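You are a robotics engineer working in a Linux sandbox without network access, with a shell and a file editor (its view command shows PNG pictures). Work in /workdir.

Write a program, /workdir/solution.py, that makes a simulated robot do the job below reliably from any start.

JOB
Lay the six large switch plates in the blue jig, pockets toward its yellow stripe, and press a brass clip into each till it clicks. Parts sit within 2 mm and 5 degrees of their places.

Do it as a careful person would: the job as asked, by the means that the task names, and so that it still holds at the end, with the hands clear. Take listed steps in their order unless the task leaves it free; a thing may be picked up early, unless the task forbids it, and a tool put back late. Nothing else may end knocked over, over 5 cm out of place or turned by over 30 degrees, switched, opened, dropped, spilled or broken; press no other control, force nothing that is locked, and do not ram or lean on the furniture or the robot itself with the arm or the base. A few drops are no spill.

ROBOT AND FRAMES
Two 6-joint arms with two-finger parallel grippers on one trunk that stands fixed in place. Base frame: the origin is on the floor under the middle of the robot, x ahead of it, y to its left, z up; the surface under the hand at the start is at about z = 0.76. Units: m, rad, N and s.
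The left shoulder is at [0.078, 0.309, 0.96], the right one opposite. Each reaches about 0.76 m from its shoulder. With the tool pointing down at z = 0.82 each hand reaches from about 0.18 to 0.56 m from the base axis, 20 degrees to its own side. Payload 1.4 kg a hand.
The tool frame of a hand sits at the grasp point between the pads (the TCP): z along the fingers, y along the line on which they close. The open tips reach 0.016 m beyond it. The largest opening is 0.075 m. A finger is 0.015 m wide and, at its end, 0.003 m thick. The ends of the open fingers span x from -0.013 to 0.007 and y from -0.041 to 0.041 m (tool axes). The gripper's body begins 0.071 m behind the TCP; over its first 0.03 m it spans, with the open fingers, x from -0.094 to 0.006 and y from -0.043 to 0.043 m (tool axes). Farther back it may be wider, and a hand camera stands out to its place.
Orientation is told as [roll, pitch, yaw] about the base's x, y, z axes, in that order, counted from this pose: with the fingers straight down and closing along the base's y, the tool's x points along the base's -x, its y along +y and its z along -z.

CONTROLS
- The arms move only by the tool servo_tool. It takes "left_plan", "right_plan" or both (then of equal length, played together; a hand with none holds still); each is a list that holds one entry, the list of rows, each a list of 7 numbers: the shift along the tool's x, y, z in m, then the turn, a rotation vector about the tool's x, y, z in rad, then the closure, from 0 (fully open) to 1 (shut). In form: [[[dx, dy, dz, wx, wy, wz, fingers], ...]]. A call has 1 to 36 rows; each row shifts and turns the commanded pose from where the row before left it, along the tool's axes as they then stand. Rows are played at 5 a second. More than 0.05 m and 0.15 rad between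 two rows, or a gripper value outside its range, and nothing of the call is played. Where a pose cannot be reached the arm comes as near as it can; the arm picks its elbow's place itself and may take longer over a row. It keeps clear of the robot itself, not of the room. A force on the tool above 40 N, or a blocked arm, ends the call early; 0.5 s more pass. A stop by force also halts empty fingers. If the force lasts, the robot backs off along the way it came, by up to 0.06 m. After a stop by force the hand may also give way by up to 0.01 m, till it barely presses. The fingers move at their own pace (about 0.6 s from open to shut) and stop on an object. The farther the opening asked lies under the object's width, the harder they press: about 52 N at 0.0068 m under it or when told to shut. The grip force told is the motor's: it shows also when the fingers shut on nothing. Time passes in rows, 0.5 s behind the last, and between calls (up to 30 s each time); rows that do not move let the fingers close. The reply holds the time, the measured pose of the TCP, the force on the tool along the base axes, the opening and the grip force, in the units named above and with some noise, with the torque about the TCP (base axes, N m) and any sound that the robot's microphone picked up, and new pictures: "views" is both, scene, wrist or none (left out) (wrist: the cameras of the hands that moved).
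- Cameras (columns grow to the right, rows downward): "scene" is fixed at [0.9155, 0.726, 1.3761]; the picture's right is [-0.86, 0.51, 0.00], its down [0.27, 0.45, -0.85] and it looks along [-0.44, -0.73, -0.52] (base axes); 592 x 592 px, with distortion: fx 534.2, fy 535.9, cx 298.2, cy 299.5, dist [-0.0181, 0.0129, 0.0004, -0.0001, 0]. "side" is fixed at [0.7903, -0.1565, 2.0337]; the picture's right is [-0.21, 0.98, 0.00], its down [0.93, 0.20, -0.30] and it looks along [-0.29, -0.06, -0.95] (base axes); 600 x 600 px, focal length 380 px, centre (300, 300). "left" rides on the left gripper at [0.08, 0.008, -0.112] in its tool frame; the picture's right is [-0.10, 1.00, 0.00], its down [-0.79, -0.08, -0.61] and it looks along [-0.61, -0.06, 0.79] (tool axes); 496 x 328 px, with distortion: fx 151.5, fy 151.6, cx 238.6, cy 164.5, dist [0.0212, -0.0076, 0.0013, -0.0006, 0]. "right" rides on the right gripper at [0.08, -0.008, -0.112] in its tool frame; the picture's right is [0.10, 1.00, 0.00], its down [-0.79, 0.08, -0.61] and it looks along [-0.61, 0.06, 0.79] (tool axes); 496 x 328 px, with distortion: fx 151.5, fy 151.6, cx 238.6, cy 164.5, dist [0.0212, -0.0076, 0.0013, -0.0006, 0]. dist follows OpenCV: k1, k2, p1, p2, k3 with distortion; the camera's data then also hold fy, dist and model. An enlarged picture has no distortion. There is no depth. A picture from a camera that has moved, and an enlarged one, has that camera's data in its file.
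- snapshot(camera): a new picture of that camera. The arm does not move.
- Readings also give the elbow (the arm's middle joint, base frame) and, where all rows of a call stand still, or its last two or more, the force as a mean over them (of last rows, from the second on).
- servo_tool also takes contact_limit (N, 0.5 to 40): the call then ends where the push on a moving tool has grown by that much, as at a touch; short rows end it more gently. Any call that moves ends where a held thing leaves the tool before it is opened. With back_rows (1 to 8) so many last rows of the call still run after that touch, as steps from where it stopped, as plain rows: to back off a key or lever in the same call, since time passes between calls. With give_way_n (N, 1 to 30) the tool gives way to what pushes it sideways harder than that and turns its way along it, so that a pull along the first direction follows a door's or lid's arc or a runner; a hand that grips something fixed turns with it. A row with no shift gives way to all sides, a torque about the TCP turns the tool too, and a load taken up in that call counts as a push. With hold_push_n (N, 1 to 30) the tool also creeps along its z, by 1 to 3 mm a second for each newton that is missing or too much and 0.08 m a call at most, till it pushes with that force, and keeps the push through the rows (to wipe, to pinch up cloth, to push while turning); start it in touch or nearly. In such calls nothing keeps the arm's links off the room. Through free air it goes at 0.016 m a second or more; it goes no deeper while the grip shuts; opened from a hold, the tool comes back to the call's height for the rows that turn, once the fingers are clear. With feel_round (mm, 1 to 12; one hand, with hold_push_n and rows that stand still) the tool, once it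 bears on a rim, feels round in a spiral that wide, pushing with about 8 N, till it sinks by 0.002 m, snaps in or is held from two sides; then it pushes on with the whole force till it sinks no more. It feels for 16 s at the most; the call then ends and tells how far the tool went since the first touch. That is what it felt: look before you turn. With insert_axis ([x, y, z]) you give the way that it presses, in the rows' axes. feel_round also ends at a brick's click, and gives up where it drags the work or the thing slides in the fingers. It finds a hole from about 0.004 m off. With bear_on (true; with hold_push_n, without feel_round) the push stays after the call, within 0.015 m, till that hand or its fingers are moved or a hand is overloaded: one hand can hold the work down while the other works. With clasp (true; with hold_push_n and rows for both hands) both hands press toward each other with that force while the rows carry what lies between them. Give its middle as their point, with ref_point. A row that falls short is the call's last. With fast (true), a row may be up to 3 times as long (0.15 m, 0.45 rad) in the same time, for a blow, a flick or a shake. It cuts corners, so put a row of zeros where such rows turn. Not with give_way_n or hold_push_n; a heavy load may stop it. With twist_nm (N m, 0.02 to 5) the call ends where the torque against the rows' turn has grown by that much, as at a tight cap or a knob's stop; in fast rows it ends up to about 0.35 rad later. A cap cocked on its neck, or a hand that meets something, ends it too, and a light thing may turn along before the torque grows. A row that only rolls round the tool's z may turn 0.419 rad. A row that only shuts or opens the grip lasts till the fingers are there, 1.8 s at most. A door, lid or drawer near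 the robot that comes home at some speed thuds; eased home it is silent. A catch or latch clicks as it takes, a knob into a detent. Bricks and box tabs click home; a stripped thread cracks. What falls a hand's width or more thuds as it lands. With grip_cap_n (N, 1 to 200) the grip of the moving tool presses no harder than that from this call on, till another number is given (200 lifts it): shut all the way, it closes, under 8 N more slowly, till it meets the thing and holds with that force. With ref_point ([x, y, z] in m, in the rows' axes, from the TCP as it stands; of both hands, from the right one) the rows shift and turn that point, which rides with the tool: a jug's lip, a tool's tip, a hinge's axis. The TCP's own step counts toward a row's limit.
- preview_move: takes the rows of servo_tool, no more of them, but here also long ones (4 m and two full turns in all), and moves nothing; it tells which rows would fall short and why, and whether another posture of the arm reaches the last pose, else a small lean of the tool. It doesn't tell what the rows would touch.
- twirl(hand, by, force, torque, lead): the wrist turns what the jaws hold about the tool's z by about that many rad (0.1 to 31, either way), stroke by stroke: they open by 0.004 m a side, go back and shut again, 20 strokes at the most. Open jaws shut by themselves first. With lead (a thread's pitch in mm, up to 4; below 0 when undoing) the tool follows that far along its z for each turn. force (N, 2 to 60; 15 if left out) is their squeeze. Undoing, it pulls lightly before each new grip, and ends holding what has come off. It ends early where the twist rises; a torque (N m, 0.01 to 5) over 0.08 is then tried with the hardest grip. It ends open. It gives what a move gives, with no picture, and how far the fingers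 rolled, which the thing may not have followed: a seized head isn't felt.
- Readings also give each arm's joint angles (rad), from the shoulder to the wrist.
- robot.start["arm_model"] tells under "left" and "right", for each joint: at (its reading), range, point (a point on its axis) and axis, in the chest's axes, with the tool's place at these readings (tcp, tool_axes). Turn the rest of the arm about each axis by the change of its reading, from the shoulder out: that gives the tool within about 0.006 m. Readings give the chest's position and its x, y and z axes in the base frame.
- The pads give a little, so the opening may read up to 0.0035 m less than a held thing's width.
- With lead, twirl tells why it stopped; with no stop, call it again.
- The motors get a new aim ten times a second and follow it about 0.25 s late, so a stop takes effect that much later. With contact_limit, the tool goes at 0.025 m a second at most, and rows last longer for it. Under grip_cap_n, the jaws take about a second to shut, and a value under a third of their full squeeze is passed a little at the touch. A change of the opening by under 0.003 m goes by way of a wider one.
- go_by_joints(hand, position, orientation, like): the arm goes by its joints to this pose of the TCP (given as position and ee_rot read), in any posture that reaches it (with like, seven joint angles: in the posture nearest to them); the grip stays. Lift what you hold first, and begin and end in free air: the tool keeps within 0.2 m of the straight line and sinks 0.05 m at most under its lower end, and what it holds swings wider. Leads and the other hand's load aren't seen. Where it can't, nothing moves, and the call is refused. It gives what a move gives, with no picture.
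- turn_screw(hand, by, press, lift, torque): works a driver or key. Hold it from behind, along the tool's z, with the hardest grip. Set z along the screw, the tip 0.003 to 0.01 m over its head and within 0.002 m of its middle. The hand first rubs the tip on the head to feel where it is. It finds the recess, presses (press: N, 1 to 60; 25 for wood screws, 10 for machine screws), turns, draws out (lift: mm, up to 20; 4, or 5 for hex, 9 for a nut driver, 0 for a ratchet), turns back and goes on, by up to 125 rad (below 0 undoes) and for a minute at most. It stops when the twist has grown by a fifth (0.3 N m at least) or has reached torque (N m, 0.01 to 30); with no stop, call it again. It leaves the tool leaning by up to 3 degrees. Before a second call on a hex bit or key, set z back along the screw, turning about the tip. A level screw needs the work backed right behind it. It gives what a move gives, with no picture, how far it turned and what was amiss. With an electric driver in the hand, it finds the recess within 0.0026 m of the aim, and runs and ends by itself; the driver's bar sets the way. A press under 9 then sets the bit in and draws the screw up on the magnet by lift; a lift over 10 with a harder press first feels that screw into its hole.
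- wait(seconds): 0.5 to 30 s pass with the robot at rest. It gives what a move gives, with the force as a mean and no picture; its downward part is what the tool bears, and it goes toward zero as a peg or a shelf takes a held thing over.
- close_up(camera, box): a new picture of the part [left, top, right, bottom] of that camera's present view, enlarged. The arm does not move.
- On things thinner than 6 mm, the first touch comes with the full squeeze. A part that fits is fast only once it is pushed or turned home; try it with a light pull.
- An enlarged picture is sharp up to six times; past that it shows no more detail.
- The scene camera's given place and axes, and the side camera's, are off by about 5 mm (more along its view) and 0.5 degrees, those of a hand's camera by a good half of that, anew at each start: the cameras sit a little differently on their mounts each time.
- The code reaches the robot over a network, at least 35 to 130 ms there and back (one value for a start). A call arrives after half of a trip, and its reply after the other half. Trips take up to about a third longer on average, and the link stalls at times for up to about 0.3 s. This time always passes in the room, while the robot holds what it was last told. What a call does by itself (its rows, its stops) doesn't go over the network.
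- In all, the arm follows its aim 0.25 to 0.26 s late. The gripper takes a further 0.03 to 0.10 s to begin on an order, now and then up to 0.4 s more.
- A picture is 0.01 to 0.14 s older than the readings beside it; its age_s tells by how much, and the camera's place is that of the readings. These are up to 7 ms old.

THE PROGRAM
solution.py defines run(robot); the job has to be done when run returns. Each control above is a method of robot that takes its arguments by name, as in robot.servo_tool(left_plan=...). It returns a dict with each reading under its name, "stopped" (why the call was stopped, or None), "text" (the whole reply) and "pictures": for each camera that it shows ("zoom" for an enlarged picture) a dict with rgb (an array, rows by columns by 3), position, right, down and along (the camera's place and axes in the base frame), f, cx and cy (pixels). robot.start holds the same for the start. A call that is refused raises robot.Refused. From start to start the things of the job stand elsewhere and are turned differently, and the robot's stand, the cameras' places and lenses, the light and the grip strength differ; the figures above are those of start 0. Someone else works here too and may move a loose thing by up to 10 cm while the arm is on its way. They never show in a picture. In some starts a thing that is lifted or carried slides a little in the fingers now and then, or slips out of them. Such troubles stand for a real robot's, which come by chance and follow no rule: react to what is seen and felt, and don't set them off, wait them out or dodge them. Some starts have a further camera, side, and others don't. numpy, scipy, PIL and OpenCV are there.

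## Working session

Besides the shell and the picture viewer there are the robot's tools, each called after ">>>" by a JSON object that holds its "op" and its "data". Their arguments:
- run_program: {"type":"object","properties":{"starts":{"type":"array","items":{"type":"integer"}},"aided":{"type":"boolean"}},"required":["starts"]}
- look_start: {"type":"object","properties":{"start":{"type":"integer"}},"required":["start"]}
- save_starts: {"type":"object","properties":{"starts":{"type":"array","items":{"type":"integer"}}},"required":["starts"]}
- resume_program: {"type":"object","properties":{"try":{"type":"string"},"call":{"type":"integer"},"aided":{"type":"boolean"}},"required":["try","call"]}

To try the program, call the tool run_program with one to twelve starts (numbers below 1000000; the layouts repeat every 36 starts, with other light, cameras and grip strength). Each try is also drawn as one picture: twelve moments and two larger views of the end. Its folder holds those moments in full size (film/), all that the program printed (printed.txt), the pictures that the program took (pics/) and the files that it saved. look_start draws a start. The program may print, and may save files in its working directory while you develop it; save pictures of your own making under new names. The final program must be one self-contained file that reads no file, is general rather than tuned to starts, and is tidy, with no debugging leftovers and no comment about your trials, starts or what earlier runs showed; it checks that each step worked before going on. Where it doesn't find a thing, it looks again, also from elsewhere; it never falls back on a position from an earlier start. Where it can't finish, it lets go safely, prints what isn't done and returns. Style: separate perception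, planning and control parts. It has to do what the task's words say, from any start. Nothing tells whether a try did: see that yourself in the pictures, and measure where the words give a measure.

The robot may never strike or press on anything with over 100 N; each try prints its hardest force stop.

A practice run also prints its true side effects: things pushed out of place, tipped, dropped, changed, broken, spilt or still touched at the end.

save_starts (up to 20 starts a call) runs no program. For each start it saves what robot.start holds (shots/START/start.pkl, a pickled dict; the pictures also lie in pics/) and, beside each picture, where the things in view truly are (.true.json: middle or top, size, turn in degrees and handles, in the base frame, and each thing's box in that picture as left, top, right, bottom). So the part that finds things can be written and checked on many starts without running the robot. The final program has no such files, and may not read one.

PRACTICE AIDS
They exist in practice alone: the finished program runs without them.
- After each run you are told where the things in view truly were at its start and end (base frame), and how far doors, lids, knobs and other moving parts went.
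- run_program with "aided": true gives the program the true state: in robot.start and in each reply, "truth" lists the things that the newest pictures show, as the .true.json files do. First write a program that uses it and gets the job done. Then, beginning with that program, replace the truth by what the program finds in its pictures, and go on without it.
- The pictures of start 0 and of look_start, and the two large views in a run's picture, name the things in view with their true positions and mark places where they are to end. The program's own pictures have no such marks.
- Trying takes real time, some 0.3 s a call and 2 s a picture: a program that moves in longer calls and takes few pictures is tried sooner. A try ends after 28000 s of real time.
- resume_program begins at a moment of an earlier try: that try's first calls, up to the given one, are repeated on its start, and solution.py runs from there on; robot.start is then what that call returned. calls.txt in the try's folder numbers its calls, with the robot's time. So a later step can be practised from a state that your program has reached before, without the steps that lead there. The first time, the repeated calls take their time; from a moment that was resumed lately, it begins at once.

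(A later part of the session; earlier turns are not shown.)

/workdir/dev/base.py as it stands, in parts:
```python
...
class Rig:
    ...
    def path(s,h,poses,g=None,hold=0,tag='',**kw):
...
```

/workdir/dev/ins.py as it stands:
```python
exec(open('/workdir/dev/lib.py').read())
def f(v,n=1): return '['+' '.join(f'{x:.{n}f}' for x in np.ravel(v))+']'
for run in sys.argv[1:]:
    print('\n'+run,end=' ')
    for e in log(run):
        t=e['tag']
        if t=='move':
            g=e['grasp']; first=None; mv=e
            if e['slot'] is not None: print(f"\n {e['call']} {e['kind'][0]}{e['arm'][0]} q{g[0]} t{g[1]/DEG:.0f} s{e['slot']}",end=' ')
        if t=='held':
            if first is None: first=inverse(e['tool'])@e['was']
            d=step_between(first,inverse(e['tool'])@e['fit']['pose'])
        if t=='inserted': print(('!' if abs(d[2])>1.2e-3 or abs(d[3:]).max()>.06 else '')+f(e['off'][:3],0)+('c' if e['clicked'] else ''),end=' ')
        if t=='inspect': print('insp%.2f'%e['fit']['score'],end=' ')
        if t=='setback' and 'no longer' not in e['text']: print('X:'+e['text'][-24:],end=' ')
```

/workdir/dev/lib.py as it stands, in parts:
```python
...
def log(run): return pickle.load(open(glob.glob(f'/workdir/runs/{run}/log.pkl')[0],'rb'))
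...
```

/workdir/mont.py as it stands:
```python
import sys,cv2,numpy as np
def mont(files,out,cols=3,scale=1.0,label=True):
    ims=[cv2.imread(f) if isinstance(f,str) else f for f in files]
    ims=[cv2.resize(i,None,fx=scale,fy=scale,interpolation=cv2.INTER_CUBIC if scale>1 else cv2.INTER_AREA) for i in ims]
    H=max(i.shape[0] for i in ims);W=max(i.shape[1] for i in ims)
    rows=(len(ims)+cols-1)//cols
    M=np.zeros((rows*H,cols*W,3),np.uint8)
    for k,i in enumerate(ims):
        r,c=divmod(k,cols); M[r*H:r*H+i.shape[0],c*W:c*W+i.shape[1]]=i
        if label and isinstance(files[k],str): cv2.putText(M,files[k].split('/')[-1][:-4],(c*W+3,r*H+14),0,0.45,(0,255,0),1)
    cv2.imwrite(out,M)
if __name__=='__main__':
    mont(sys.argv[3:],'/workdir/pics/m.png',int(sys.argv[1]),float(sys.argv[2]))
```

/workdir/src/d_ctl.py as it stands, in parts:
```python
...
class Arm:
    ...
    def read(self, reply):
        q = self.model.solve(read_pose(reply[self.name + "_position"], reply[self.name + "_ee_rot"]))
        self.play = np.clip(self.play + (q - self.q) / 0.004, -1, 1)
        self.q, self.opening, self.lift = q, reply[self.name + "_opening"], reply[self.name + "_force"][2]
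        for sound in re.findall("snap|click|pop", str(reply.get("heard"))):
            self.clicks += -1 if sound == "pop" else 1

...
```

```bash
cd /workdir && export OMP_NUM_THREADS=1; ls -la runs/029_start206; python3 dev/trace.py 029_start206 | cut -c1-900
```

```text
total 21672
drwxr-xr-x   2 agent agent     4096 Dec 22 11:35 .
drwxr-xr-x 151 agent agent     4096 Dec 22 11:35 ..
-rw-r--r--   1 agent agent    25330 Jan  1  1970 calls.txt
-rw-r--r--   1 agent agent  1179302 Jan  1  1970 film.png
-rw-r--r--   1 agent agent 20856770 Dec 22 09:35 log.pkl
-rw-r--r--   1 agent agent      632 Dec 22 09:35 printed.txt
-rw-r--r--   1 agent agent   113520 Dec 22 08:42 solution.py
a 27 touch tip [0.3 65.6 0.5] model [0.1 64.9 -0.8] F 7.2 0.92
a 56 touch tip [-0.3 -64.3 0.9] model [-0.0 -64.0 -0.6] F 4.7 0.93
57 cal [[2.1, 1.2, 1.8, 2.2, 0.6, 2.3, 0.8, 1.2, 1.4, 2.0, 0.4, 0.5, 0.6], [2.0, 1.1, 1.8, 2.2, 1.4, 3.8, 1.3, 1.7, 1.2, 2.5, 0.7, 1.7, 1.5]]

125 t318 plate r q0 t0 a0 g8.0 [0.431 -0.273 0.760]>0 hov 0.96[0.1 -0.2 -0.3] a fl-1.2 a a grip[-0.1 -0.5 0.9] o-0.8 h0.94[-1.3 0.2 0.1][-1 -2 3] j0.97[-0.6 -1.1 -1.8] a a h0.85 IN[0.3 -0.4 0.7] CHK0 insp0.91[0.1 -0.1 0.2][17 -2 3] ol0.4/8 
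147 t370 plate r q0 t0 a0 g8.0 [0.503 -0.195 0.758]>2 hov 0.90[-1.9 0.1 0.7] a fl-1.2 a grip[-1.3 -1.1 0.3] o-1.0 h0.97 j0.98[-0.8 -0.3 -1.8] a a a h0.76 IN[-0.4 -0.4 1.0] CHK2 insp0.91[-0.3 0.1 0.3][17 -0 4] ol0.7/8 
169 t421 plate r q1 t9 a0 g8.0 [0.484 -0.058 0.759]>3 hov 0.95[0.1 -3.1 0.1] a fl-1.8 a a a grip[-5.0 -3.4 -0.5] o-1.4 h1.00[-0.2 2.0 0.1][23 -2 3] a h0.84 IN[-0.1 0.8 -0.1] CHK3 insp0.91[-0.1 -0.2 0.4][19 -1 -13] ol0.4/8 
191 t474 plate r q0 t12 a0 g8.0 [0.562 -0.328 0.758]>4 hov 0.09[7.4 2.8 -1.1] 
  194 SETBACK the plate is not under the hand 
  201 SETBACK a plate is no longer where it was 
205 t540 plate r q0 t12 a0 g8.0 [0.533 -0.113 0.758]>4 hov 0.97[-1.3 -1.0 0.2] a fl-1.3 a a grip[-2.1 -1.5 -1.0] o-1.0 h0.88 j0.95[-0.7 -0.1 -2.3] a a h0.85 j0.96[-0.3 0.1 -1.7] IN[-0.2 -0.3 0.4] CHK4 insp0.89[0.1 0.5 0.1][10 -1 1] ol0.5/8 
227 t594 plate r q0 t21 a0 g8.0 [0.567 -0.403 0.759]>5 hov 0.93[-1.8 -0.7 -1.8] a a fl-0.9 a grip[-3.2 -0.5 -1.2] o-0.8 h0.85 j0.83[-0.4 0.1 -2.7] a a a h0.82 j0.82[-0.2 0.6 -2.4] IN[0.5 -0.2 0.5] CHK5 insp0.91[-0.3 0.1 0.3][14 -0 -8] ol0.6/8 
250 t653 plate r q2 t21 a0 g8.0 [0.593 -0.459 0.759]>[0.50 -0.28] hov 0.98[-0.9 1.3 -1.2] a a a fl-1.3 a grip[-0.9 -0.9 2.3] o-0.8 
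271 t701 plate r q1 t0 a0 g8.0 [0.502 -0.277 0.758]>1 hov 0.97[-1.0 -1.8 1.3] a fl-1.8 a grip[-0.1 0.7 -0.9] o-1.2 h1.00 j0.69[1.6 -1.4 -0.1] a a h1.00 j0.68[1.1 -1.8 -1.0] IN[2.0 -0.0 3.7] ol2.5/6 h1.00 j0.90[1.1 -1.6 0.4] a a a a h0.83 j0.65[0.5 -1.6 -0.5] IN[-0.2 0.5 -0.1] CHK1 insp0.88[-0.2 0.2 0.4][14 -8 -9] ol0.6/8 
304 t790 clip l q0 t0 a0 g8.0 [0.445 0.360 0.761]>5 hov 1.00[0.6 0.3 -1.1] a fl0.0 a grip[-0.9 -0.8 1.2] o-1.3 h0.94 a a h0.47 j0.78[0.5 0.9 -0.7] IN[-0.1 0.6 0.8] p10:2N <320 heard: snap> p16:5Nclick CHK5 insp0.69[-0.2 0.2 0.0][-7 -22 -2] insp0.86[0.2 0.2 0.3][-13 -41 4] ol0.4/8 
327 t842 clip l q0 t0 a0 g8.0 [0.462 0.322 0.760]>4 hov 1.00[0.8 -0.0 -0.3] a fl-0.6 a a grip[-0.2 0.3 -0.5] o-1.1 h0.86 a h0.43 j0.74[-0.2 0.3 -0.2] IN[0.5 0.3 0.0] p10:4N p16:6N p22:7N p28:9N p34:11N h0.56 a h0.56 j0.71[-0.1 0.8 -0.3] IN[-0.0 0.3 -0.0] p10:3N p16:4N p22:7N p28:9N p34:11N h0.60 j0.79[-0.1 -0.5 0.4] a h0.75 j0.79[0.5 0.6 0.2] IN[0.9 0.3 -0.0] p10:3N p16:5N p22:8N p28:10N p34:12N h0.45[1.6 -0.1 -0.0][0 -15 1] j0.75[-0.1 0.9 0.8] a a h0.15 IN[2.5 0.1 -0.2] 
  381 SETBACK the clip does not go into its seat CHK3 insp0.89[0.8 -1.4 -1.0][-47 -14 -2] ol0.9/6 CHK4 insp0.00[0.2 -0.2 -0.0][-4 6 -2] ol3.0/6 CHK4 insp0.00[0.1 0.0 0.7][-7 -38 -8] ol3.0/8 CHK4 insp0.00[-1.2 -0.3 -0.6][17 32 -6] ol3.1/7 CHK5 insp0.85[0.2 -0.1 -0.4][-57 -22 7] ol0.5/6 insp0.72[-0.2 0.1 -0.2][-45 -16 5] 
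406 t1032 plate l q0 t0 a0 g8.0 [0.292 0.086 0.763]>4 hov 0.80[-1.1 0.5 1.0] a fl-3.0 a a grip[0.3 0.7 0.4] o-0.8 h0.85 a a a h0.82 j0.78[0.0 0.5 -0.6] IN[-0.2 -0.1 1.0] CHK4 insp0.86[0.1 0.0 -0.2][-5 -7 -5] ol0.5/8 
  439 SETBACK a clip is no longer where it was 
445 t1166 clip l q2 t9 a3 g8.0 [0.403 0.062 0.775]>[0.30 0.06] hov 0.75[-1.1 -0.3 -5.9] a grip[1.2 -1.2 2.1] o10.9 
464 t1226 clip r q0 t0 a0 g8.0 [0.298 0.065 0.761]>0 hov 0.68[5.7 0.4 -2.2] a fl1.3 a grip[-0.1 -1.1 0.4] o10.8 
  472 SETBACK the fingers did not close on the clip 
494 t1316 clip r q0 t0 a0 g8.0 [0.296 0.054 0.761]>0 hov 0.49[2.1 2.0 2.8] a fl-3.7 a a a grip[-1.2 -2.1 -0.6] o11.1 
  505 SETBACK the fingers did not close on the clip 
523 t1410 clip r q0 t0 a0 g8.0 [0.296 0.058 0.761]>0 hov 0.61[-0.1 0.3 2.1] a fl-3.1 a grip[0.1 -0.9 0.7] o10.7 
  531 SETBACK the fingers did not close on the clip 
545 t1470 clip l q2 t0 a0 g8.0 [0.296 0.058 0.769]>[0.30 0.06] hov 0.89[-2.4 1.3 -9.3] a grip[0.4 -0.9 2.2] o11.2 
570 t1548 clip r q0 t0 a0 g8.0 [0.297 0.063 0.760]>0 hov 0.68[0.8 -3.7 -0.0] a fl0.2 a a a a a a a grip[-0.5 -0.3 -2.0] o-1.2 h0.79[3.3 -0.0 -0.1][-0 189 0] a <590 heard: pop> a a h0.76 j0.87[-1.3 -0.2 -2.7] IN[17.6 10.2 9.2] h0.65 a a a a h0.45 j0.82[-0.7 -0.4 -1.9] IN[4.5 3.6 2.7] h0.64[-2.7 0.2 0.0][-0 3 -1] a a a a h0.44 j0.82[-1.2 0.0 -1.6] IN[3.2 0.4 -1.7] p10:6N p16:8N p22:13N p28:16N p34:19N h0.86[0.2 0.1 0.1][-0 -101 -0] j0.72[-0.8 0.9 -0.2] a a a h0.40 IN[2.3 0.6 -2.8] p10:3N p16:5N p22:9N p28:11N p34:16N 
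  635 SETBACK the clip does not go into its seat CHK0 insp0.84[-0.1 0.1 -0.6][57 -6 -1] ol2.0/8 CHK0 insp0.91[-0.2 -0.6 -0.4][-2 -6 1] ol3.0/8 CHK0 insp0.84[-0.4 -0.2 -0.1][42 -17 -8] ol2.0/8 CHK1 insp0.58[-0.1 0.4 -0.2][26 -8 -0] ol3.0/8 CHK1 insp0.63[0.0 0.2 -0.4][-2 -12 6] ol3.0/8 CHK1 insp0.59[-0.2 0.3 0.2][29 -15 -5] ol3.0/8 
659 t1771 plate r q1 t0 a0 g8.0 [0.400 -0.079 0.778]>[0.50 -0.08] hov 0.85[-0.0 -0.4 -0.2] a grip[-1.0 -0.1 1.6] o-0.5 
676 t1832 plate r q0 t0 a0 g2.5 [0.392 -0.107 0.769]>[0.30 -0.14] hov 0.88[-0.9 1.7 -1.8] a grip[0.4 0.2 1.1] o-0.7 
693 t1886 plate r q0 t0 a0 g8.0 [0.392 -0.065 0.769]>[0.28 -0.06] hov 0.85[-2.0 2.4 -1.4] a grip[-0.2 0.3 2.3] o-0.6 
710 t1939 plate r q0 t0 a0 g8.0 [0.299 -0.137 0.763]>0 hov 1.00[-1.2 -1.7 -0.1] a fl-2.2 a grip[0.4 -1.5 0.4] o-0.6 h0.91 a a h0.82 IN[0.1 -0.3 0.6] CHK0 insp0.91[-0.0 -0.1 0.2][15 -2 -4] ol0.4/8 
731 t1983 plate r q0 t0 a0 g8.0 [0.280 -0.060 0.762]>1 hov 1.00[-0.7 0.2 0.8] a fl-2.4 a grip[-0.0 -2.4 1.0] o-1.0 h0.88 j0.92[-1.7 -0.1 -0.6] a h0.85 IN[-0.1 -0.2 0.3] CHK1 insp0.91[-0.4 0.2 0.1][15 -0 -8] ol0.6/8 
753 t2027 clip r q0 t0 a0 g8.0 [0.378 -0.183 0.760]>0 hov 0.97[0.6 -0.0 -1.1] a fl0.1 a grip[-0.8 1.0 -0.4] o-1.0 h0.85[-1.2 0.1 0.0][-0 17 -1] a h0.73 j0.78[-0.5 -0.8 -0.8] IN[0.3 -0.6 0.1] <767 heard: snap> p10:5Nclick CHK0 insp0.74[-0.2 -0.2 -0.1][5 -17 -16] insp0.86[0.1 -0.4 0.3][4 -31 -5] ol0.4/7 
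776 t2076 clip l q0 t0 a0 g8.0 [0.449 0.194 0.760]>3 hov 1.00[0.5 -1.5 -1.2] a fl-0.1 a a grip[1.6 0.5 0.3] o-1.1 h0.86 a a h0.43 j0.69[-0.0 0.5 -0.8] IN[0.6 0.7 0.4] p10:2N p16:4N <794 heard: snap> p22:6Nclick CHK3 insp0.75[-0.0 0.9 -0.1][10 -18 11] insp1.00[0.3 0.5 0.3][-18 -38 2] ol0.8/8 
801 t2131 clip l q0 t0 a0 g8.0 [0.482 0.402 0.761]>4 hov 0.94[0.8 -1.5 -1.2] a fl-0.8 a grip[0.6 2.2 0.8] o-1.1 h0.77 a a h0.83 IN[-0.2 3.3 -4.3] h0.77 a h0.64 j0.79[-0.1 0.5 -0.3] IN[0.9 3.1 -4.7] h0.93 a a a a h0.85 j0.78[-0.4 0.5 -0.1] IN[6.9 4.1 -5.1] h0.68 j0.76[0.1 1.1 0.4] a a h0.92 j0.75[0.4 0.3 0.2] IN[1.4 4.8 -5.3] 
  843 SETBACK the clip does not go into its seat CHK3 insp0.64[0.8 -1.3 -0.3][-96 -20 3] ol0.7/6 insp0.65[-0.1 -0.7 -0.2][-53 -4 -9] CHK4 insp0.00[0.3 -0.5 -0.2][-4 10 -0] ol3.0/6 CHK4 insp0.00[0.3 -0.2 0.2][-2 -39 -5] ol3.0/8 CHK4 insp0.00[-1.2 -0.9 -0.6][20 31 -7] ol3.2/7 CHK5 insp0.82[0.2 -0.2 -0.2][-59 -19 6] ol0.5/6 insp0.78[-0.1 0.0 -0.2][-47 -20 3] a a a PUSH [1.1 0.1 0.9] p10:4N p16:6N p22:9N p28:10N p34:12N a a a a PUSH [1.3 -0.7 0.7] p10:3N p16:5N p22:8N p28:10N p34:13N 
896 t2347 plate r q0 t12 a0 g8.0 [0.500 -0.082 0.758]>4 hov 0.88[-4.0 1.0 2.0] a fl-3.0 a a grip[-0.8 0.3 0.2] o-0.7 h0.64 j0.89[-0.3 0.5 -1.8] a a h0.75 j0.89[-0.3 0.8 -1.8] IN[0.6 -0.6 0.4] CHK4 insp0.96[-0.9 0.0 0.2][11 35 3] ol0.4/7 
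925 t2426 clip r q0 t0 a0 g8.0 [0.295 0.082 0.761]>1 hov 0.97[0.1 -1.0 -0.2] a fl-0.1 a a grip[-0.4 -1.0 0.0] o-1.0 h0.88 a a h0.53 j0.79[-0.8 -0.2 -0.4] IN[-0.2 -0.1 0.1] p10:3N <942 heard: snap> p16:6Nclick CHK1 insp0.75[-0.3 0.6 -0.2][20 -15 -13] insp0.86[0.1 0.2 0.3][0 -32 -4] ol0.3/8 
951 t2492 clip l q0 t0 a0 g8.0 [0.499 0.218 0.760]>4 hov 0.86[-3.0 -2.2 0.0] a fl-1.2 a grip[-1.9 -0.5 0.7] o-1.2 h0.88 a a a <965 heard: snap> h0.62 IN[0.2 0.3 -0.1]click CHK4 insp0.75[-0.4 0.4 0.0][15 -15 3] insp0.86[0.1 -0.1 0.2][-2 -37 1] ol0.2/8 
973 t2546 clip l q0 t18 a0 g8.0 [0.565 0.265 0.758]>2 hov 1.00[1.7 -1.0 -2.3] a fl1.3 a a a a a grip[-0.7 0.2 -0.4] o-1.4 h0.80 a a h0.70 IN[0.6 0.1 0.4] p10:2N <993 heard: snap> p16:5Nclick CHK2 insp0.84[0.4 -0.2 -0.1][9 -14 12] insp0.83[-0.1 -0.6 0.2][-10 7 -2] ol0.7/8 CHK0 insp0.82[0.4 0.1 -0.4][47 -26 -9] ol0.5/6 insp0.73[-0.0 -0.0 -0.3][28 -18 -15] CHK1 insp0.89[0.2 0.8 -0.1][32 -33 -13] ol1.1/6 insp0.72[-0.2 1.2 -0.1][54 -20 -12] CHK2 insp0.78[0.5 -0.3 -0.1][25 -4 -0] ol0.5/6 insp0.67[0.6 0.3 -0.1][62 -19 13] CHK3 insp0.75[0.4 -0.8 -0.1][-73 -28 -2] ol0.6/6 insp0.72[0.1 -0.8 -0.2][-73 -18 -8] CHK4 insp0.83[0.7 -1.1 -0.7][-76 -37 9] ol0.9/6 insp0.76[-0.4 -0.8 -0.1][-61 -11 -5] CHK5 insp0.88[0.3 -0.4 -0.2][-57 -15 6] ol0.5/6 insp0.78[-0.0 -0.3 -0.1][-57 -13 -1] a a PUSH [1.9 1.0 0.9] p10:5N p16:7N p22:9N p28:11N p34:15N a PUSH [0.3 0.6 -0.2] p10:4N p16:5N p22:7N p28:9N p34:12N a a PU
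```

```bash
cd /workdir && cat /tmp/ins.py /tmp/ins2.py; cat dev/lib.py; ls -la runs/029*/log.pkl
```

```text
exec(open('/workdir/dev/lib.py').read())
import os
out=[]
for d in sorted(glob.glob('/workdir/runs/02[046]_start*')):
    run=os.path.basename(d)
    try: L=log(run)
    except Exception: continue
    cur=None
    for e in L:
        if e['tag']=='approach': q=e['q']
        if e['tag']=='move':
            cur=dict(run=run,mv=e,ins=[],grip=None,fl=None); out.append(cur)
        if e['tag']=='grip' and cur: cur['grip']=e['miss']
        if e['tag']=='floor' and cur: cur['fl']=e['rise']
        if e['tag']=='inserted': cur['ins'].append((e,q))
for c in sorted([c for c in out if c['ins'] and c['mv']['kind']=='plate' and (c['mv']['grasp'][1]>8*DEG or len(c['ins'])>1)],key=lambda c:(c['mv']['grasp'][1],c['mv']['grasp'][0])):
    m=c['mv']; e,q=c['ins'][0]
    print(c['run'][:3],c['run'][9:].rjust(3),m['arm'][0],'q%d t%2.0f'%(m['grasp'][0],m['grasp'][1]/DEG),'slot',m['slot'],'xy',m['goal'][:2,3].round(2),'q',q.round(2),'gz %4.1f'%(c['grip'][2]*1e3),'n',len(c['ins']),'off',e['off'][:3].round(1),e['off'][3:].round(0),'F',e['lift'])
exec(open('/workdir/dev/lib.py').read())
import os
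out=[]
for d in sorted(glob.glob('/workdir/runs/02[0456]_start*')):
    run=os.path.basename(d)
    try: L=log(run)
    except Exception: continue
    cur=None
    for e in L:
        if e['tag']=='approach': q=e['q']
        if e['tag']=='move':
            cur=dict(run=run,mv=e,ins=[],grip=None,fl=None); out.append(cur)
        if e['tag']=='grip' and cur: cur['grip']=e['miss']
        if e['tag']=='floor' and cur: cur['fl']=e['rise']
        if e['tag']=='inserted': cur['ins'].append((e,q))
for c in sorted([c for c in out if c['ins'] and c['mv']['kind']=='clip' and (c['mv']['grasp'][1]>19*DEG or len(c['ins'])>1)],key=lambda c:(c['mv']['grasp'][1],c['mv']['grasp'][0])):
    m=c['mv']; e,q=c['ins'][0]
    print(c['run'][:3],c['run'][9:].rjust(3),m['arm'][0],'q%d t%2.0f'%(m['grasp'][0],m['grasp'][1]/DEG),'slot',m['slot'],'xy',m['goal'][:2,3].round(2),'q',q.round(2),'gz %4.1f'%(c['grip'][2]*1e3),'n',len(c['ins']),'off',e['off'][:3].round(1),e['off'][3:].round(0),'F',e['lift'])
import sys,pickle,glob; sys.path.insert(0,'/workdir')
from mont import mont
for p in ['a_head','b_see','c_plan','d_ctl','e_job']: exec(open(f'/workdir/src/{p}.py').read())
np.set_printoptions(precision=3,suppress=True,linewidth=200)
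def DBG(*a,**k): pass
def log(run): return pickle.load(open(glob.glob(f'/workdir/runs/{run}/log.pkl')[0],'rb'))
def pic(d):
    p=Picture(dict(rgb=cv2.imdecode(d['png'],1),f=d['f'],cx=d['centre'][0]+.5,cy=d['centre'][1]+.5),d['pose']); p.hidden=cv2.imdecode(d['hidden'],0); return p
def draw(p,items=(),k=1,text=''):
    im=cv2.resize(p.rgb[...,::-1],None,fx=k,fy=k,interpolation=cv2.INTER_CUBIC)
    cs,_=cv2.findContours(cv2.resize(p.hidden,None,fx=k,fy=k),cv2.RETR_LIST,cv2.CHAIN_APPROX_NONE); cv2.drawContours(im,cs,-1,(0,160,0),1)
    for edges,pose in items:
        mid=(edges[:,:3]+edges[:,3:6])/2; s=carry(inverse(pose),p.pose[:3,3])-mid; sh=(s*edges[:,6:9]).sum(1)>edges[:,9]*np.linalg.norm(s,axis=1)
        for a,b in p.project(carry(pose,edges[sh,:6].reshape(-1,2,3))):
            cv2.line(im,tuple((((a*.7+b*.3+.5)*k-.5)*16).astype(int)),tuple((((a*.3+b*.7+.5)*k-.5)*16).astype(int)),(0,0,255),1,cv2.LINE_AA,4)
    cv2.putText(im,text,(4,14),0,0.45,(0,0,0),3);cv2.putText(im,text,(4,14),0,0.45,(0,255,255),1)
    return im
TR=pickle.load(open('/workdir/dev/truth.pkl','rb'))
-rw-r--r-- 1 agent agent 10872152 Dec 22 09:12 runs/029_start200/log.pkl
-rw-r--r-- 1 agent agent 11544370 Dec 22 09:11 runs/029_start201/log.pkl
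-rw-r--r-- 1 agent agent 11104152 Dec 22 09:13 runs/029_start202/log.pkl
-rw-r--r-- 1 agent agent 10504612 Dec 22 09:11 runs/029_start203/log.pkl
-rw-r--r-- 1 agent agent 10213303 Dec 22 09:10 runs/029_start204/log.pkl
-rw-r--r-- 1 agent agent 10255300 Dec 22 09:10 runs/029_start205/log.pkl
-rw-r--r-- 1 agent agent 20856770 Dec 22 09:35 runs/029_start206/log.pkl
-rw-r--r-- 1 agent agent 11215797 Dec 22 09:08 runs/029_start207/log.pkl
-rw-r--r-- 1 agent agent 10070278 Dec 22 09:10 runs/029_start208/log.pkl
-rw-r--r-- 1 agent agent 13304041 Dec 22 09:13 runs/029_start209/log.pkl
-rw-r--r-- 1 agent agent 14036214 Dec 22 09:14 runs/029_start210/log.pkl
-rw-r--r-- 1 agent agent 12297321 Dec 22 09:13 runs/029_start211/log.pkl
```

```bash
cd /workdir && export OMP_NUM_THREADS=1; cat > /tmp/r206.py <<'E'
exec(open('/workdir/dev/lib.py').read())
L=log('029_start206')
for e in L:
    if e['tag']=='call' and 336<=e['call']<=356:
        r=e['r']
        print(e['call'],e['n'],'t%.1f'%e['t'],{k:v for k,v in r.items() if k in('heard','stopped','left_force','left_position','left_opening')}, (r['text'][:200] if e['n']=='close_up' else ''), list(r.keys()) if e['n']=='close_up' else '')
import os,collections
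C=collections.Counter()
for d in sorted(glob.glob('/workdir/runs/02[0469]_start*')):
    try: L=log(os.path.basename(d))
    except Exception: continue
    for e in L:
        if e['tag']=='call':
            if e['r'].get('heard') or 'heard' in e['r'].get('text',''): C[e['n'],str(e['r'].get('heard'))]+=1
print(C)
E
python3 /tmp/r206.py
```

```text
336 servo_tool t864.8 {'stopped': None, 'left_position': [0.4664, 0.3196, 0.7837], 'left_force': [-1.2, 0.1, 2.0], 'left_opening': 0.0119}  
337 servo_tool t868.8 {'stopped': None, 'left_position': [0.4036, 0.0642, 0.8215], 'left_force': [-3.5, 1.5, -0.8], 'left_opening': 0.0119}  
338 close_up t868.8 {'stopped': None} 3.33 times; it has an f, cx and cy of its own ['stopped', 'text', '3.33 times; it has an f, cx and cy of its own']
339 servo_tool t872.2 {'stopped': None, 'left_position': [0.4037, 0.0671, 0.8084], 'left_force': [-1.5, 0.9, 0.5], 'left_opening': 0.0119}  
340 servo_tool t877.5 {'stopped': None, 'left_position': [0.4007, 0.0657, 0.7981], 'left_force': [-4.2, 2.6, 3.0], 'left_opening': 0.0119}  
341 close_up t877.5 {'stopped': None} 3.56 times; it has an f, cx and cy of its own ['stopped', 'text', '3.56 times; it has an f, cx and cy of its own']
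342 servo_tool t878.8 {'stopped': None, 'left_position': [0.4015, 0.0657, 0.7977], 'left_force': [-2.8, 2.2, 3.5], 'left_opening': 0.0119}  
343 servo_tool t880.3 {'stopped': None, 'left_position': [0.4015, 0.0655, 0.7974], 'left_force': [-2.0, 2.1, 5.6], 'left_opening': 0.0119}  
344 servo_tool t881.7 {'stopped': None, 'left_position': [0.4015, 0.0656, 0.7971], 'left_force': [-3.1, 2.1, 7.0], 'left_opening': 0.0119}  
345 servo_tool t883.1 {'stopped': None, 'left_position': [0.4017, 0.0655, 0.7968], 'left_force': [-3.2, 1.9, 8.8], 'left_opening': 0.0119}  
346 servo_tool t884.5 {'stopped': None, 'left_position': [0.4017, 0.0654, 0.7965], 'left_force': [-2.9, 1.5, 10.6], 'left_opening': 0.0119}  
347 servo_tool t885.9 {'stopped': None, 'left_position': [0.4019, 0.0649, 0.7978], 'left_force': [-1.7, 1.3, 4.4], 'left_opening': 0.0119}  
348 servo_tool t886.9 {'stopped': None, 'left_position': [0.402, 0.0649, 0.7977], 'left_force': [-1.8, 0.7, 3.9], 'left_opening': 0.0119}  
349 servo_tool t890.1 {'stopped': None, 'left_position': [0.391, 0.081, 0.8303], 'left_force': [3.5, -1.5, -1.0], 'left_opening': 0.0119}  
350 close_up t890.1 {'stopped': None} 3.47 times; it has an f, cx and cy of its own ['stopped', 'text', '3.47 times; it has an f, cx and cy of its own']
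351 servo_tool t893.0 {'stopped': None, 'left_position': [0.4033, 0.067, 0.8075], 'left_force': [-2.0, 0.7, 0.7], 'left_opening': 0.0119}  
352 servo_tool t898.0 {'stopped': None, 'left_position': [0.401, 0.066, 0.7978], 'left_force': [-1.7, 1.8, 1.3], 'left_opening': 0.0119}  
353 close_up t898.0 {'stopped': None} 3.56 times; it has an f, cx and cy of its own ['stopped', 'text', '3.56 times; it has an f, cx and cy of its own']
354 servo_tool t899.5 {'stopped': None, 'left_position': [0.402, 0.0653, 0.7977], 'left_force': [-0.6, 0.2, 2.9], 'left_opening': 0.0119}  
355 servo_tool t900.8 {'stopped': None, 'left_position': [0.4022, 0.0655, 0.7974], 'left_force': [0.6, -0.6, 4.4], 'left_opening': 0.0119}  
356 servo_tool t902.0 {'stopped': None, 'left_position': [0.4022, 0.0658, 0.7969], 'left_force': [0.2, 0.1, 7.1], 'left_opening': 0.0119}  
Counter({('servo_tool', 'snap'): 259, ('servo_tool', 'pop'): 3})
```

```bash
cd /workdir && sed -n 336,360p runs/029_start206/calls.txt; cat dev/show.py
```

```text
336 864.8 s servo_tool
337 868.8 s servo_tool
338 868.8 s close_up
339 872.2 s servo_tool
340 877.5 s servo_tool
341 877.5 s close_up
342 878.8 s servo_tool
343 880.3 s servo_tool
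344 881.7 s servo_tool
345 883.1 s servo_tool
346 884.5 s servo_tool
347 885.9 s servo_tool
348 886.9 s servo_tool
349 890.1 s servo_tool
350 890.2 s close_up
351 893.0 s servo_tool
352 898.0 s servo_tool
353 898.1 s close_up
354 899.5 s servo_tool
355 900.8 s servo_tool
356 902.0 s servo_tool
357 903.3 s servo_tool
358 904.5 s servo_tool
359 905.9 s servo_tool
360 906.9 s servo_tool
exec(open('/workdir/dev/lib.py').read())
# usage: show.py run tags first last cols
run=sys.argv[1]; tags=sys.argv[2].split(','); a=int(sys.argv[3]); b=int(sys.argv[4]); cols=int(sys.argv[5]) if len(sys.argv)>5 else 3
ims=[]
K={'plate':PLATE,'clip':CLIP}
for e in log(run):
    if 'picture' in e and (e['tag'] in tags or tags==['all']) and a<=e['call']<=b:
        p=pic(e['picture']); items=[]; t=f"{e['call']} {e['tag']}"
        edges=e['edges'] if 'edges' in e else K[e['kind']].edges if 'kind' in e else None
        for f in ([e['fit']] if e.get('fit') else [])+list(e.get('fits',[])):
            items.append((K[f['kind']].edges if 'kind' in f else edges,f['pose'])); t+=' %.2f/%.2f'%(f['score'],f['seen'])
        ims.append(draw(p,items,1,t+' '+str(e.get('note',''))))
print(len(ims)); mont(ims[:15],'pics/m.png',cols,1)
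```

```bash
cd /workdir && export OMP_NUM_THREADS=1; python3 dev/show.py 029_start206 held 336 382 3
```

```text
8
```

View /workdir/pics/m.png

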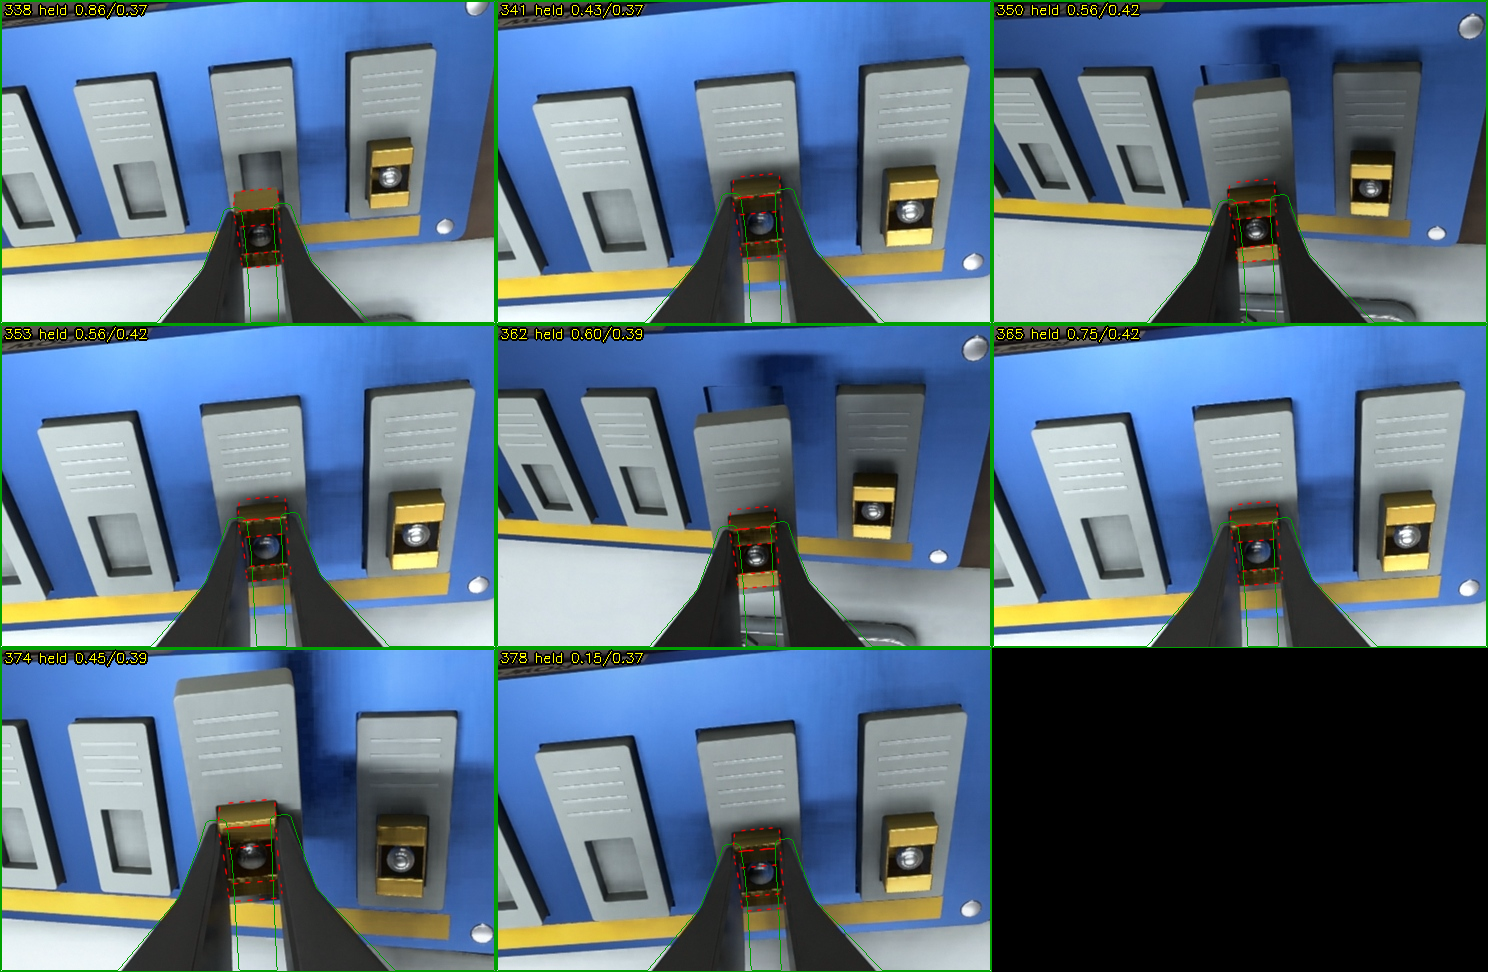

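```bash
cd /workdir && sed -n 1,232p src/a_head.py
```

```text
"""Lay six switch plates in the blue jig and click a brass clip into each.

The file has five parts: geometry and the arm model, perception, planning,
control of one arm, and the job itself.  Poses are 4 x 4 matrices in the base
frame.  A part's frame has its origin in the middle of its foot and x along its
length (on a plate: toward the pocket).  The jig's frame has its origin in the
middle of its top face and x toward the stripe.
"""
import copy
import itertools
import re
from collections import defaultdict
from contextlib import suppress
from dataclasses import dataclass, field, replace
from functools import cached_property

import cv2
import numpy as np
from scipy import fft
from scipy.optimize import least_squares, linear_sum_assignment
from scipy.spatial.transform import Rotation

MM = 1e-3
DEG = np.pi / 180
TABLE_Z = 0.76


class Setback(Exception):
    """A step did not work; the job looks again and carries on."""


# ======================================================================
# Geometry and the arm model
# ======================================================================

def rot_x(angle):
    c, s = np.cos(angle), np.sin(angle)
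    return np.array([[1, 0, 0], [0, c, -s], [0, s, c]])


def rot_y(angle):
    c, s = np.cos(angle), np.sin(angle)
    return np.array([[c, 0, s], [0, 1, 0], [-s, 0, c]])


def rot_z(angle):
    c, s = np.cos(angle), np.sin(angle)
    return np.array([[c, -s, 0], [s, c, 0], [0, 0, 1]])


def make_pose(position=(0, 0, 0), rotation=np.eye(3)):
    pose = np.eye(4)
    pose[:3, :3], pose[:3, 3] = rotation, position
    return pose


def inverse(pose):
    return make_pose(-pose[:3, :3].T @ pose[:3, 3], pose[:3, :3].T)


def carry(pose, points):
    """Points given in the frame `pose`, expressed in its parent frame."""
    return np.asarray(points, float) @ pose[:3, :3].T + pose[:3, 3]


def carry_each(poses, points):
    """The same points carried by each of many poses."""
    return points @ poses[:, :3, :3].transpose(0, 2, 1).copy() + poses[:, None, :3, 3]


def nudged(pose, step):
    """The pose after a shift and a turn (six numbers) along its own axes."""
    step = np.asarray(step, float)
    return pose @ make_pose(step[:3], Rotation.from_rotvec(step[3:]).as_matrix())


def step_between(a, b):
    """The six numbers that nudge pose a into pose b."""
    change = inverse(a) @ b
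    return np.r_[change[:3, 3], Rotation.from_matrix(change[:3, :3]).as_rotvec()]


def raised(pose, height):
    return make_pose((0, 0, height)) @ pose


def yaw_of(pose):
    return np.arctan2(pose[1, 0], pose[0, 0])


def wrapped(angle, period=2 * np.pi):
    return (angle + period / 2) % period - period / 2


def lying_frame(pose, size):
    """The frame of the face that a box lies on, and the box's size along that frame's axes."""
    turns = [rot_x(quarter * np.pi / 2) for quarter in range(4)] + [rot_y(np.pi / 2), rot_y(-np.pi / 2)]
    turn = max(turns, key=lambda turn: pose[2, :3] @ turn[:, 2])
    turned = np.abs(turn.T) @ size
    return pose @ make_pose((0, 0, size[2] / 2), turn) @ make_pose((0, 0, -turned[2] / 2)), turned


def lies_level(pose):
    """Tell whether one of a pose's axes is upright."""
    return np.abs(pose[2, :3]).max() > np.cos(0.06)


def resting_pose(size, turn):
    """The pose of a box that has been turned over and lies on the origin."""
    return make_pose((0, 0, np.abs(turn[2]) @ size / 2), turn) @ make_pose((0, 0, -size[2] / 2))


def levelled(pose, like, period):
    """The pose set upright and turned by whole periods to face most nearly as `like` does."""
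    return make_pose(pose[:3, 3], rot_z(yaw_of(like) + wrapped(yaw_of(pose) - yaw_of(like), period)))


def distance(a, b):
    """Horizontal distance between two poses."""
    return np.hypot(*(a[:2, 3] - b[:2, 3]))


def grid(*steps):
    """All combinations of some coordinates given in mm."""
    return np.array(list(itertools.product(*steps))) * MM


def box_corners(half_x, half_y, bottom, top):
    return np.array(list(itertools.product((-half_x, half_x), (-half_y, half_y), (bottom, top))))


POINTING_DOWN = np.diag([-1.0, 1.0, -1.0])
TIP_Z = 16 * MM
TIP_FRONT, TIP_BACK = 7 * MM, -4.5 * MM
FULL_OPENING = 75 * MM

# Sections of a finger along the tool's z: (z, thickness, x of its back edge).
FINGER_SECTIONS = np.array([(16, 3, -4.5), (8, 4, -13), (-12, 7, -30), (-48, 24, -65), (-72, 26, -90)]) * MM

# Points on the gripper's body and on its camera, in the tool frame.
HAND_BULK = np.r_[grid(range(-94, 7, 20), np.linspace(-43, 43, 5), [-71]), grid((75, 95), (-25, 0, 25), [-98])]


def hand_rotation(yaw, tilt=0.0, roll=0.0):
    """Tool axes for a hand that faces `yaw` and whose fingers lean forward by `tilt`."""
    return rot_z(yaw) @ rot_y(-tilt) @ rot_x(roll) @ POINTING_DOWN


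class ArmModel:
    """Kinematics of one arm.

    The joints are base, shoulder, elbow, wrist pitch, wrist roll and spin; at
    zero the upper arm is upright and the tool points down.  `nominal` is the
    pose that the motors report, `actual` the one that calibration expects.
    """

    RADIAL, UPPER, FORE, WRIST = 0.02, 0.264, np.array([0.245, 0, 0.06]), 0.074
    TOOL = np.array([-0.044, 0, -0.1663])
    REACH = 0.76
    LOWER_LIMITS = np.array([-2.0, -1.0, -1.4, -2.6, -1.4, -1.98])
    UPPER_LIMITS = np.array([2.0, 1.95, 1.2, -0.09, 1.4, 1.98])
    STRAIGHTEST_ELBOW = -1.04

    # Errors: joint offsets, camera mount, sag per unit of load, backlash, and the base's place.
    TYPICAL = np.r_[np.zeros(12), 0, 0.012, 0.005, 0.17, 0.16, 0,
                    -0.003, -0.001, -0.0003, -0.0007, -0.002, -0.0013, np.zeros(3)]
    SPREAD = np.r_[0.008, 0.02, 0.02, 0.05, 0.04, 0.04, [3 * MM] * 3, [0.005] * 3,
                   1e-4, 0.004, 0.006, 0.03, 0.05, 1e-4, [0.001] * 6, 10 * MM, 10 * MM, 5 * MM]

    def __init__(self, side, mount):
        self.side = side
        self.base = np.array([0.06, 0.3 * side, 0.96])
        self.stated_mount = mount
        self.errors = self.TYPICAL.copy()

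    @property
    def mount(self):
        """The camera's pose in the tool frame."""
        return nudged(self.stated_mount, self.errors[6:12])

    def nominal(self, q):
        turn = rot_z(q[0])
        place = self.base + turn @ (self.RADIAL, 0, 0)
        for angle, link in zip(q[1:4], ((0, 0, self.UPPER), self.FORE, (0, 0, -self.WRIST))):
            turn = turn @ rot_y(angle)
            place = place + turn @ link
        turn = turn @ rot_x(q[4]) @ rot_z(q[5])
        return make_pose(place + turn @ self.TOOL, turn @ POINTING_DOWN)

    def solve(self, pose, least_bend=0.0):
        """Joints with this nominal pose; beyond reach, those of the arm stretched toward it."""
        turn = pose[:3, :3] @ POINTING_DOWN
        wrist = pose[:3, 3] - turn @ self.TOOL - self.base
        base = np.arctan2(wrist[1], wrist[0])
        hand = rot_z(-base) @ turn
        pitch = np.arctan2(hand[0, 2], hand[2, 2])
        out = np.hypot(wrist[0], wrist[1]) - self.RADIAL + self.WRIST * np.sin(pitch)
        up = wrist[2] + self.WRIST * np.cos(pitch)
        a, b = self.UPPER, np.linalg.norm(self.FORE)
        bend = np.arccos(np.clip((out ** 2 + up ** 2 - a ** 2 - b ** 2) / (2 * a * b), -1, np.cos(least_bend)))
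        shoulder = np.arctan2(out, up) - np.arctan2(b * np.sin(bend), a + b * np.cos(bend))
        elbow = bend - np.arctan2(self.FORE[0], self.FORE[2])
        return np.array([base, shoulder, elbow, pitch - shoulder - elbow,
                         -np.arcsin(hand[1, 2]), np.arctan2(hand[1, 0], hand[1, 1])])

    def loads(self, q):
        """Rough gravity torque on each joint, in kg m."""
        pitch = rot_y(q[1] + q[2] + q[3])
        hand = pitch @ rot_x(q[4]) @ rot_z(q[5]) @ (-0.005, 0, -0.05)
        wrist = hand[0] - self.WRIST * pitch[0, 2]
        fore = 2 * (rot_y(q[1] + q[2]) @ self.FORE)[0] + wrist
        return np.array([0, 3 * self.UPPER * np.sin(q[1]) + fore, fore, wrist, -hand[1] * pitch[2, 2], 0])

    def deviation(self, q, play):
        return self.errors[:6] + self.errors[12:18] * self.loads(q) + self.errors[18:24] * play

    def actual(self, q, play=0.0):
        """`play` tells for each joint which way it moved last, from -1 to 1."""
        return make_pose(self.errors[24:]) @ self.nominal(q + self.deviation(q, play))

    def motors(self, pose, play=0.0):
        """Motor angles that put the tool at this actual pose."""
        true = self.solve(make_pose(-self.errors[24:]) @ pose)
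        return true - self.deviation(true - self.deviation(true, play), play)

    def slack(self, pose):
        """How far (rad) the tightest joint is inside its limits; below 0 if out of reach."""
        q = self.motors(pose)
        return min(*(q - self.LOWER_LIMITS), *(self.UPPER_LIMITS - q), q[2] - self.STRAIGHTEST_ELBOW)

    def bearing(self, point):
        return np.arctan2(point[1] - self.base[1], point[0] - self.base[0])
```

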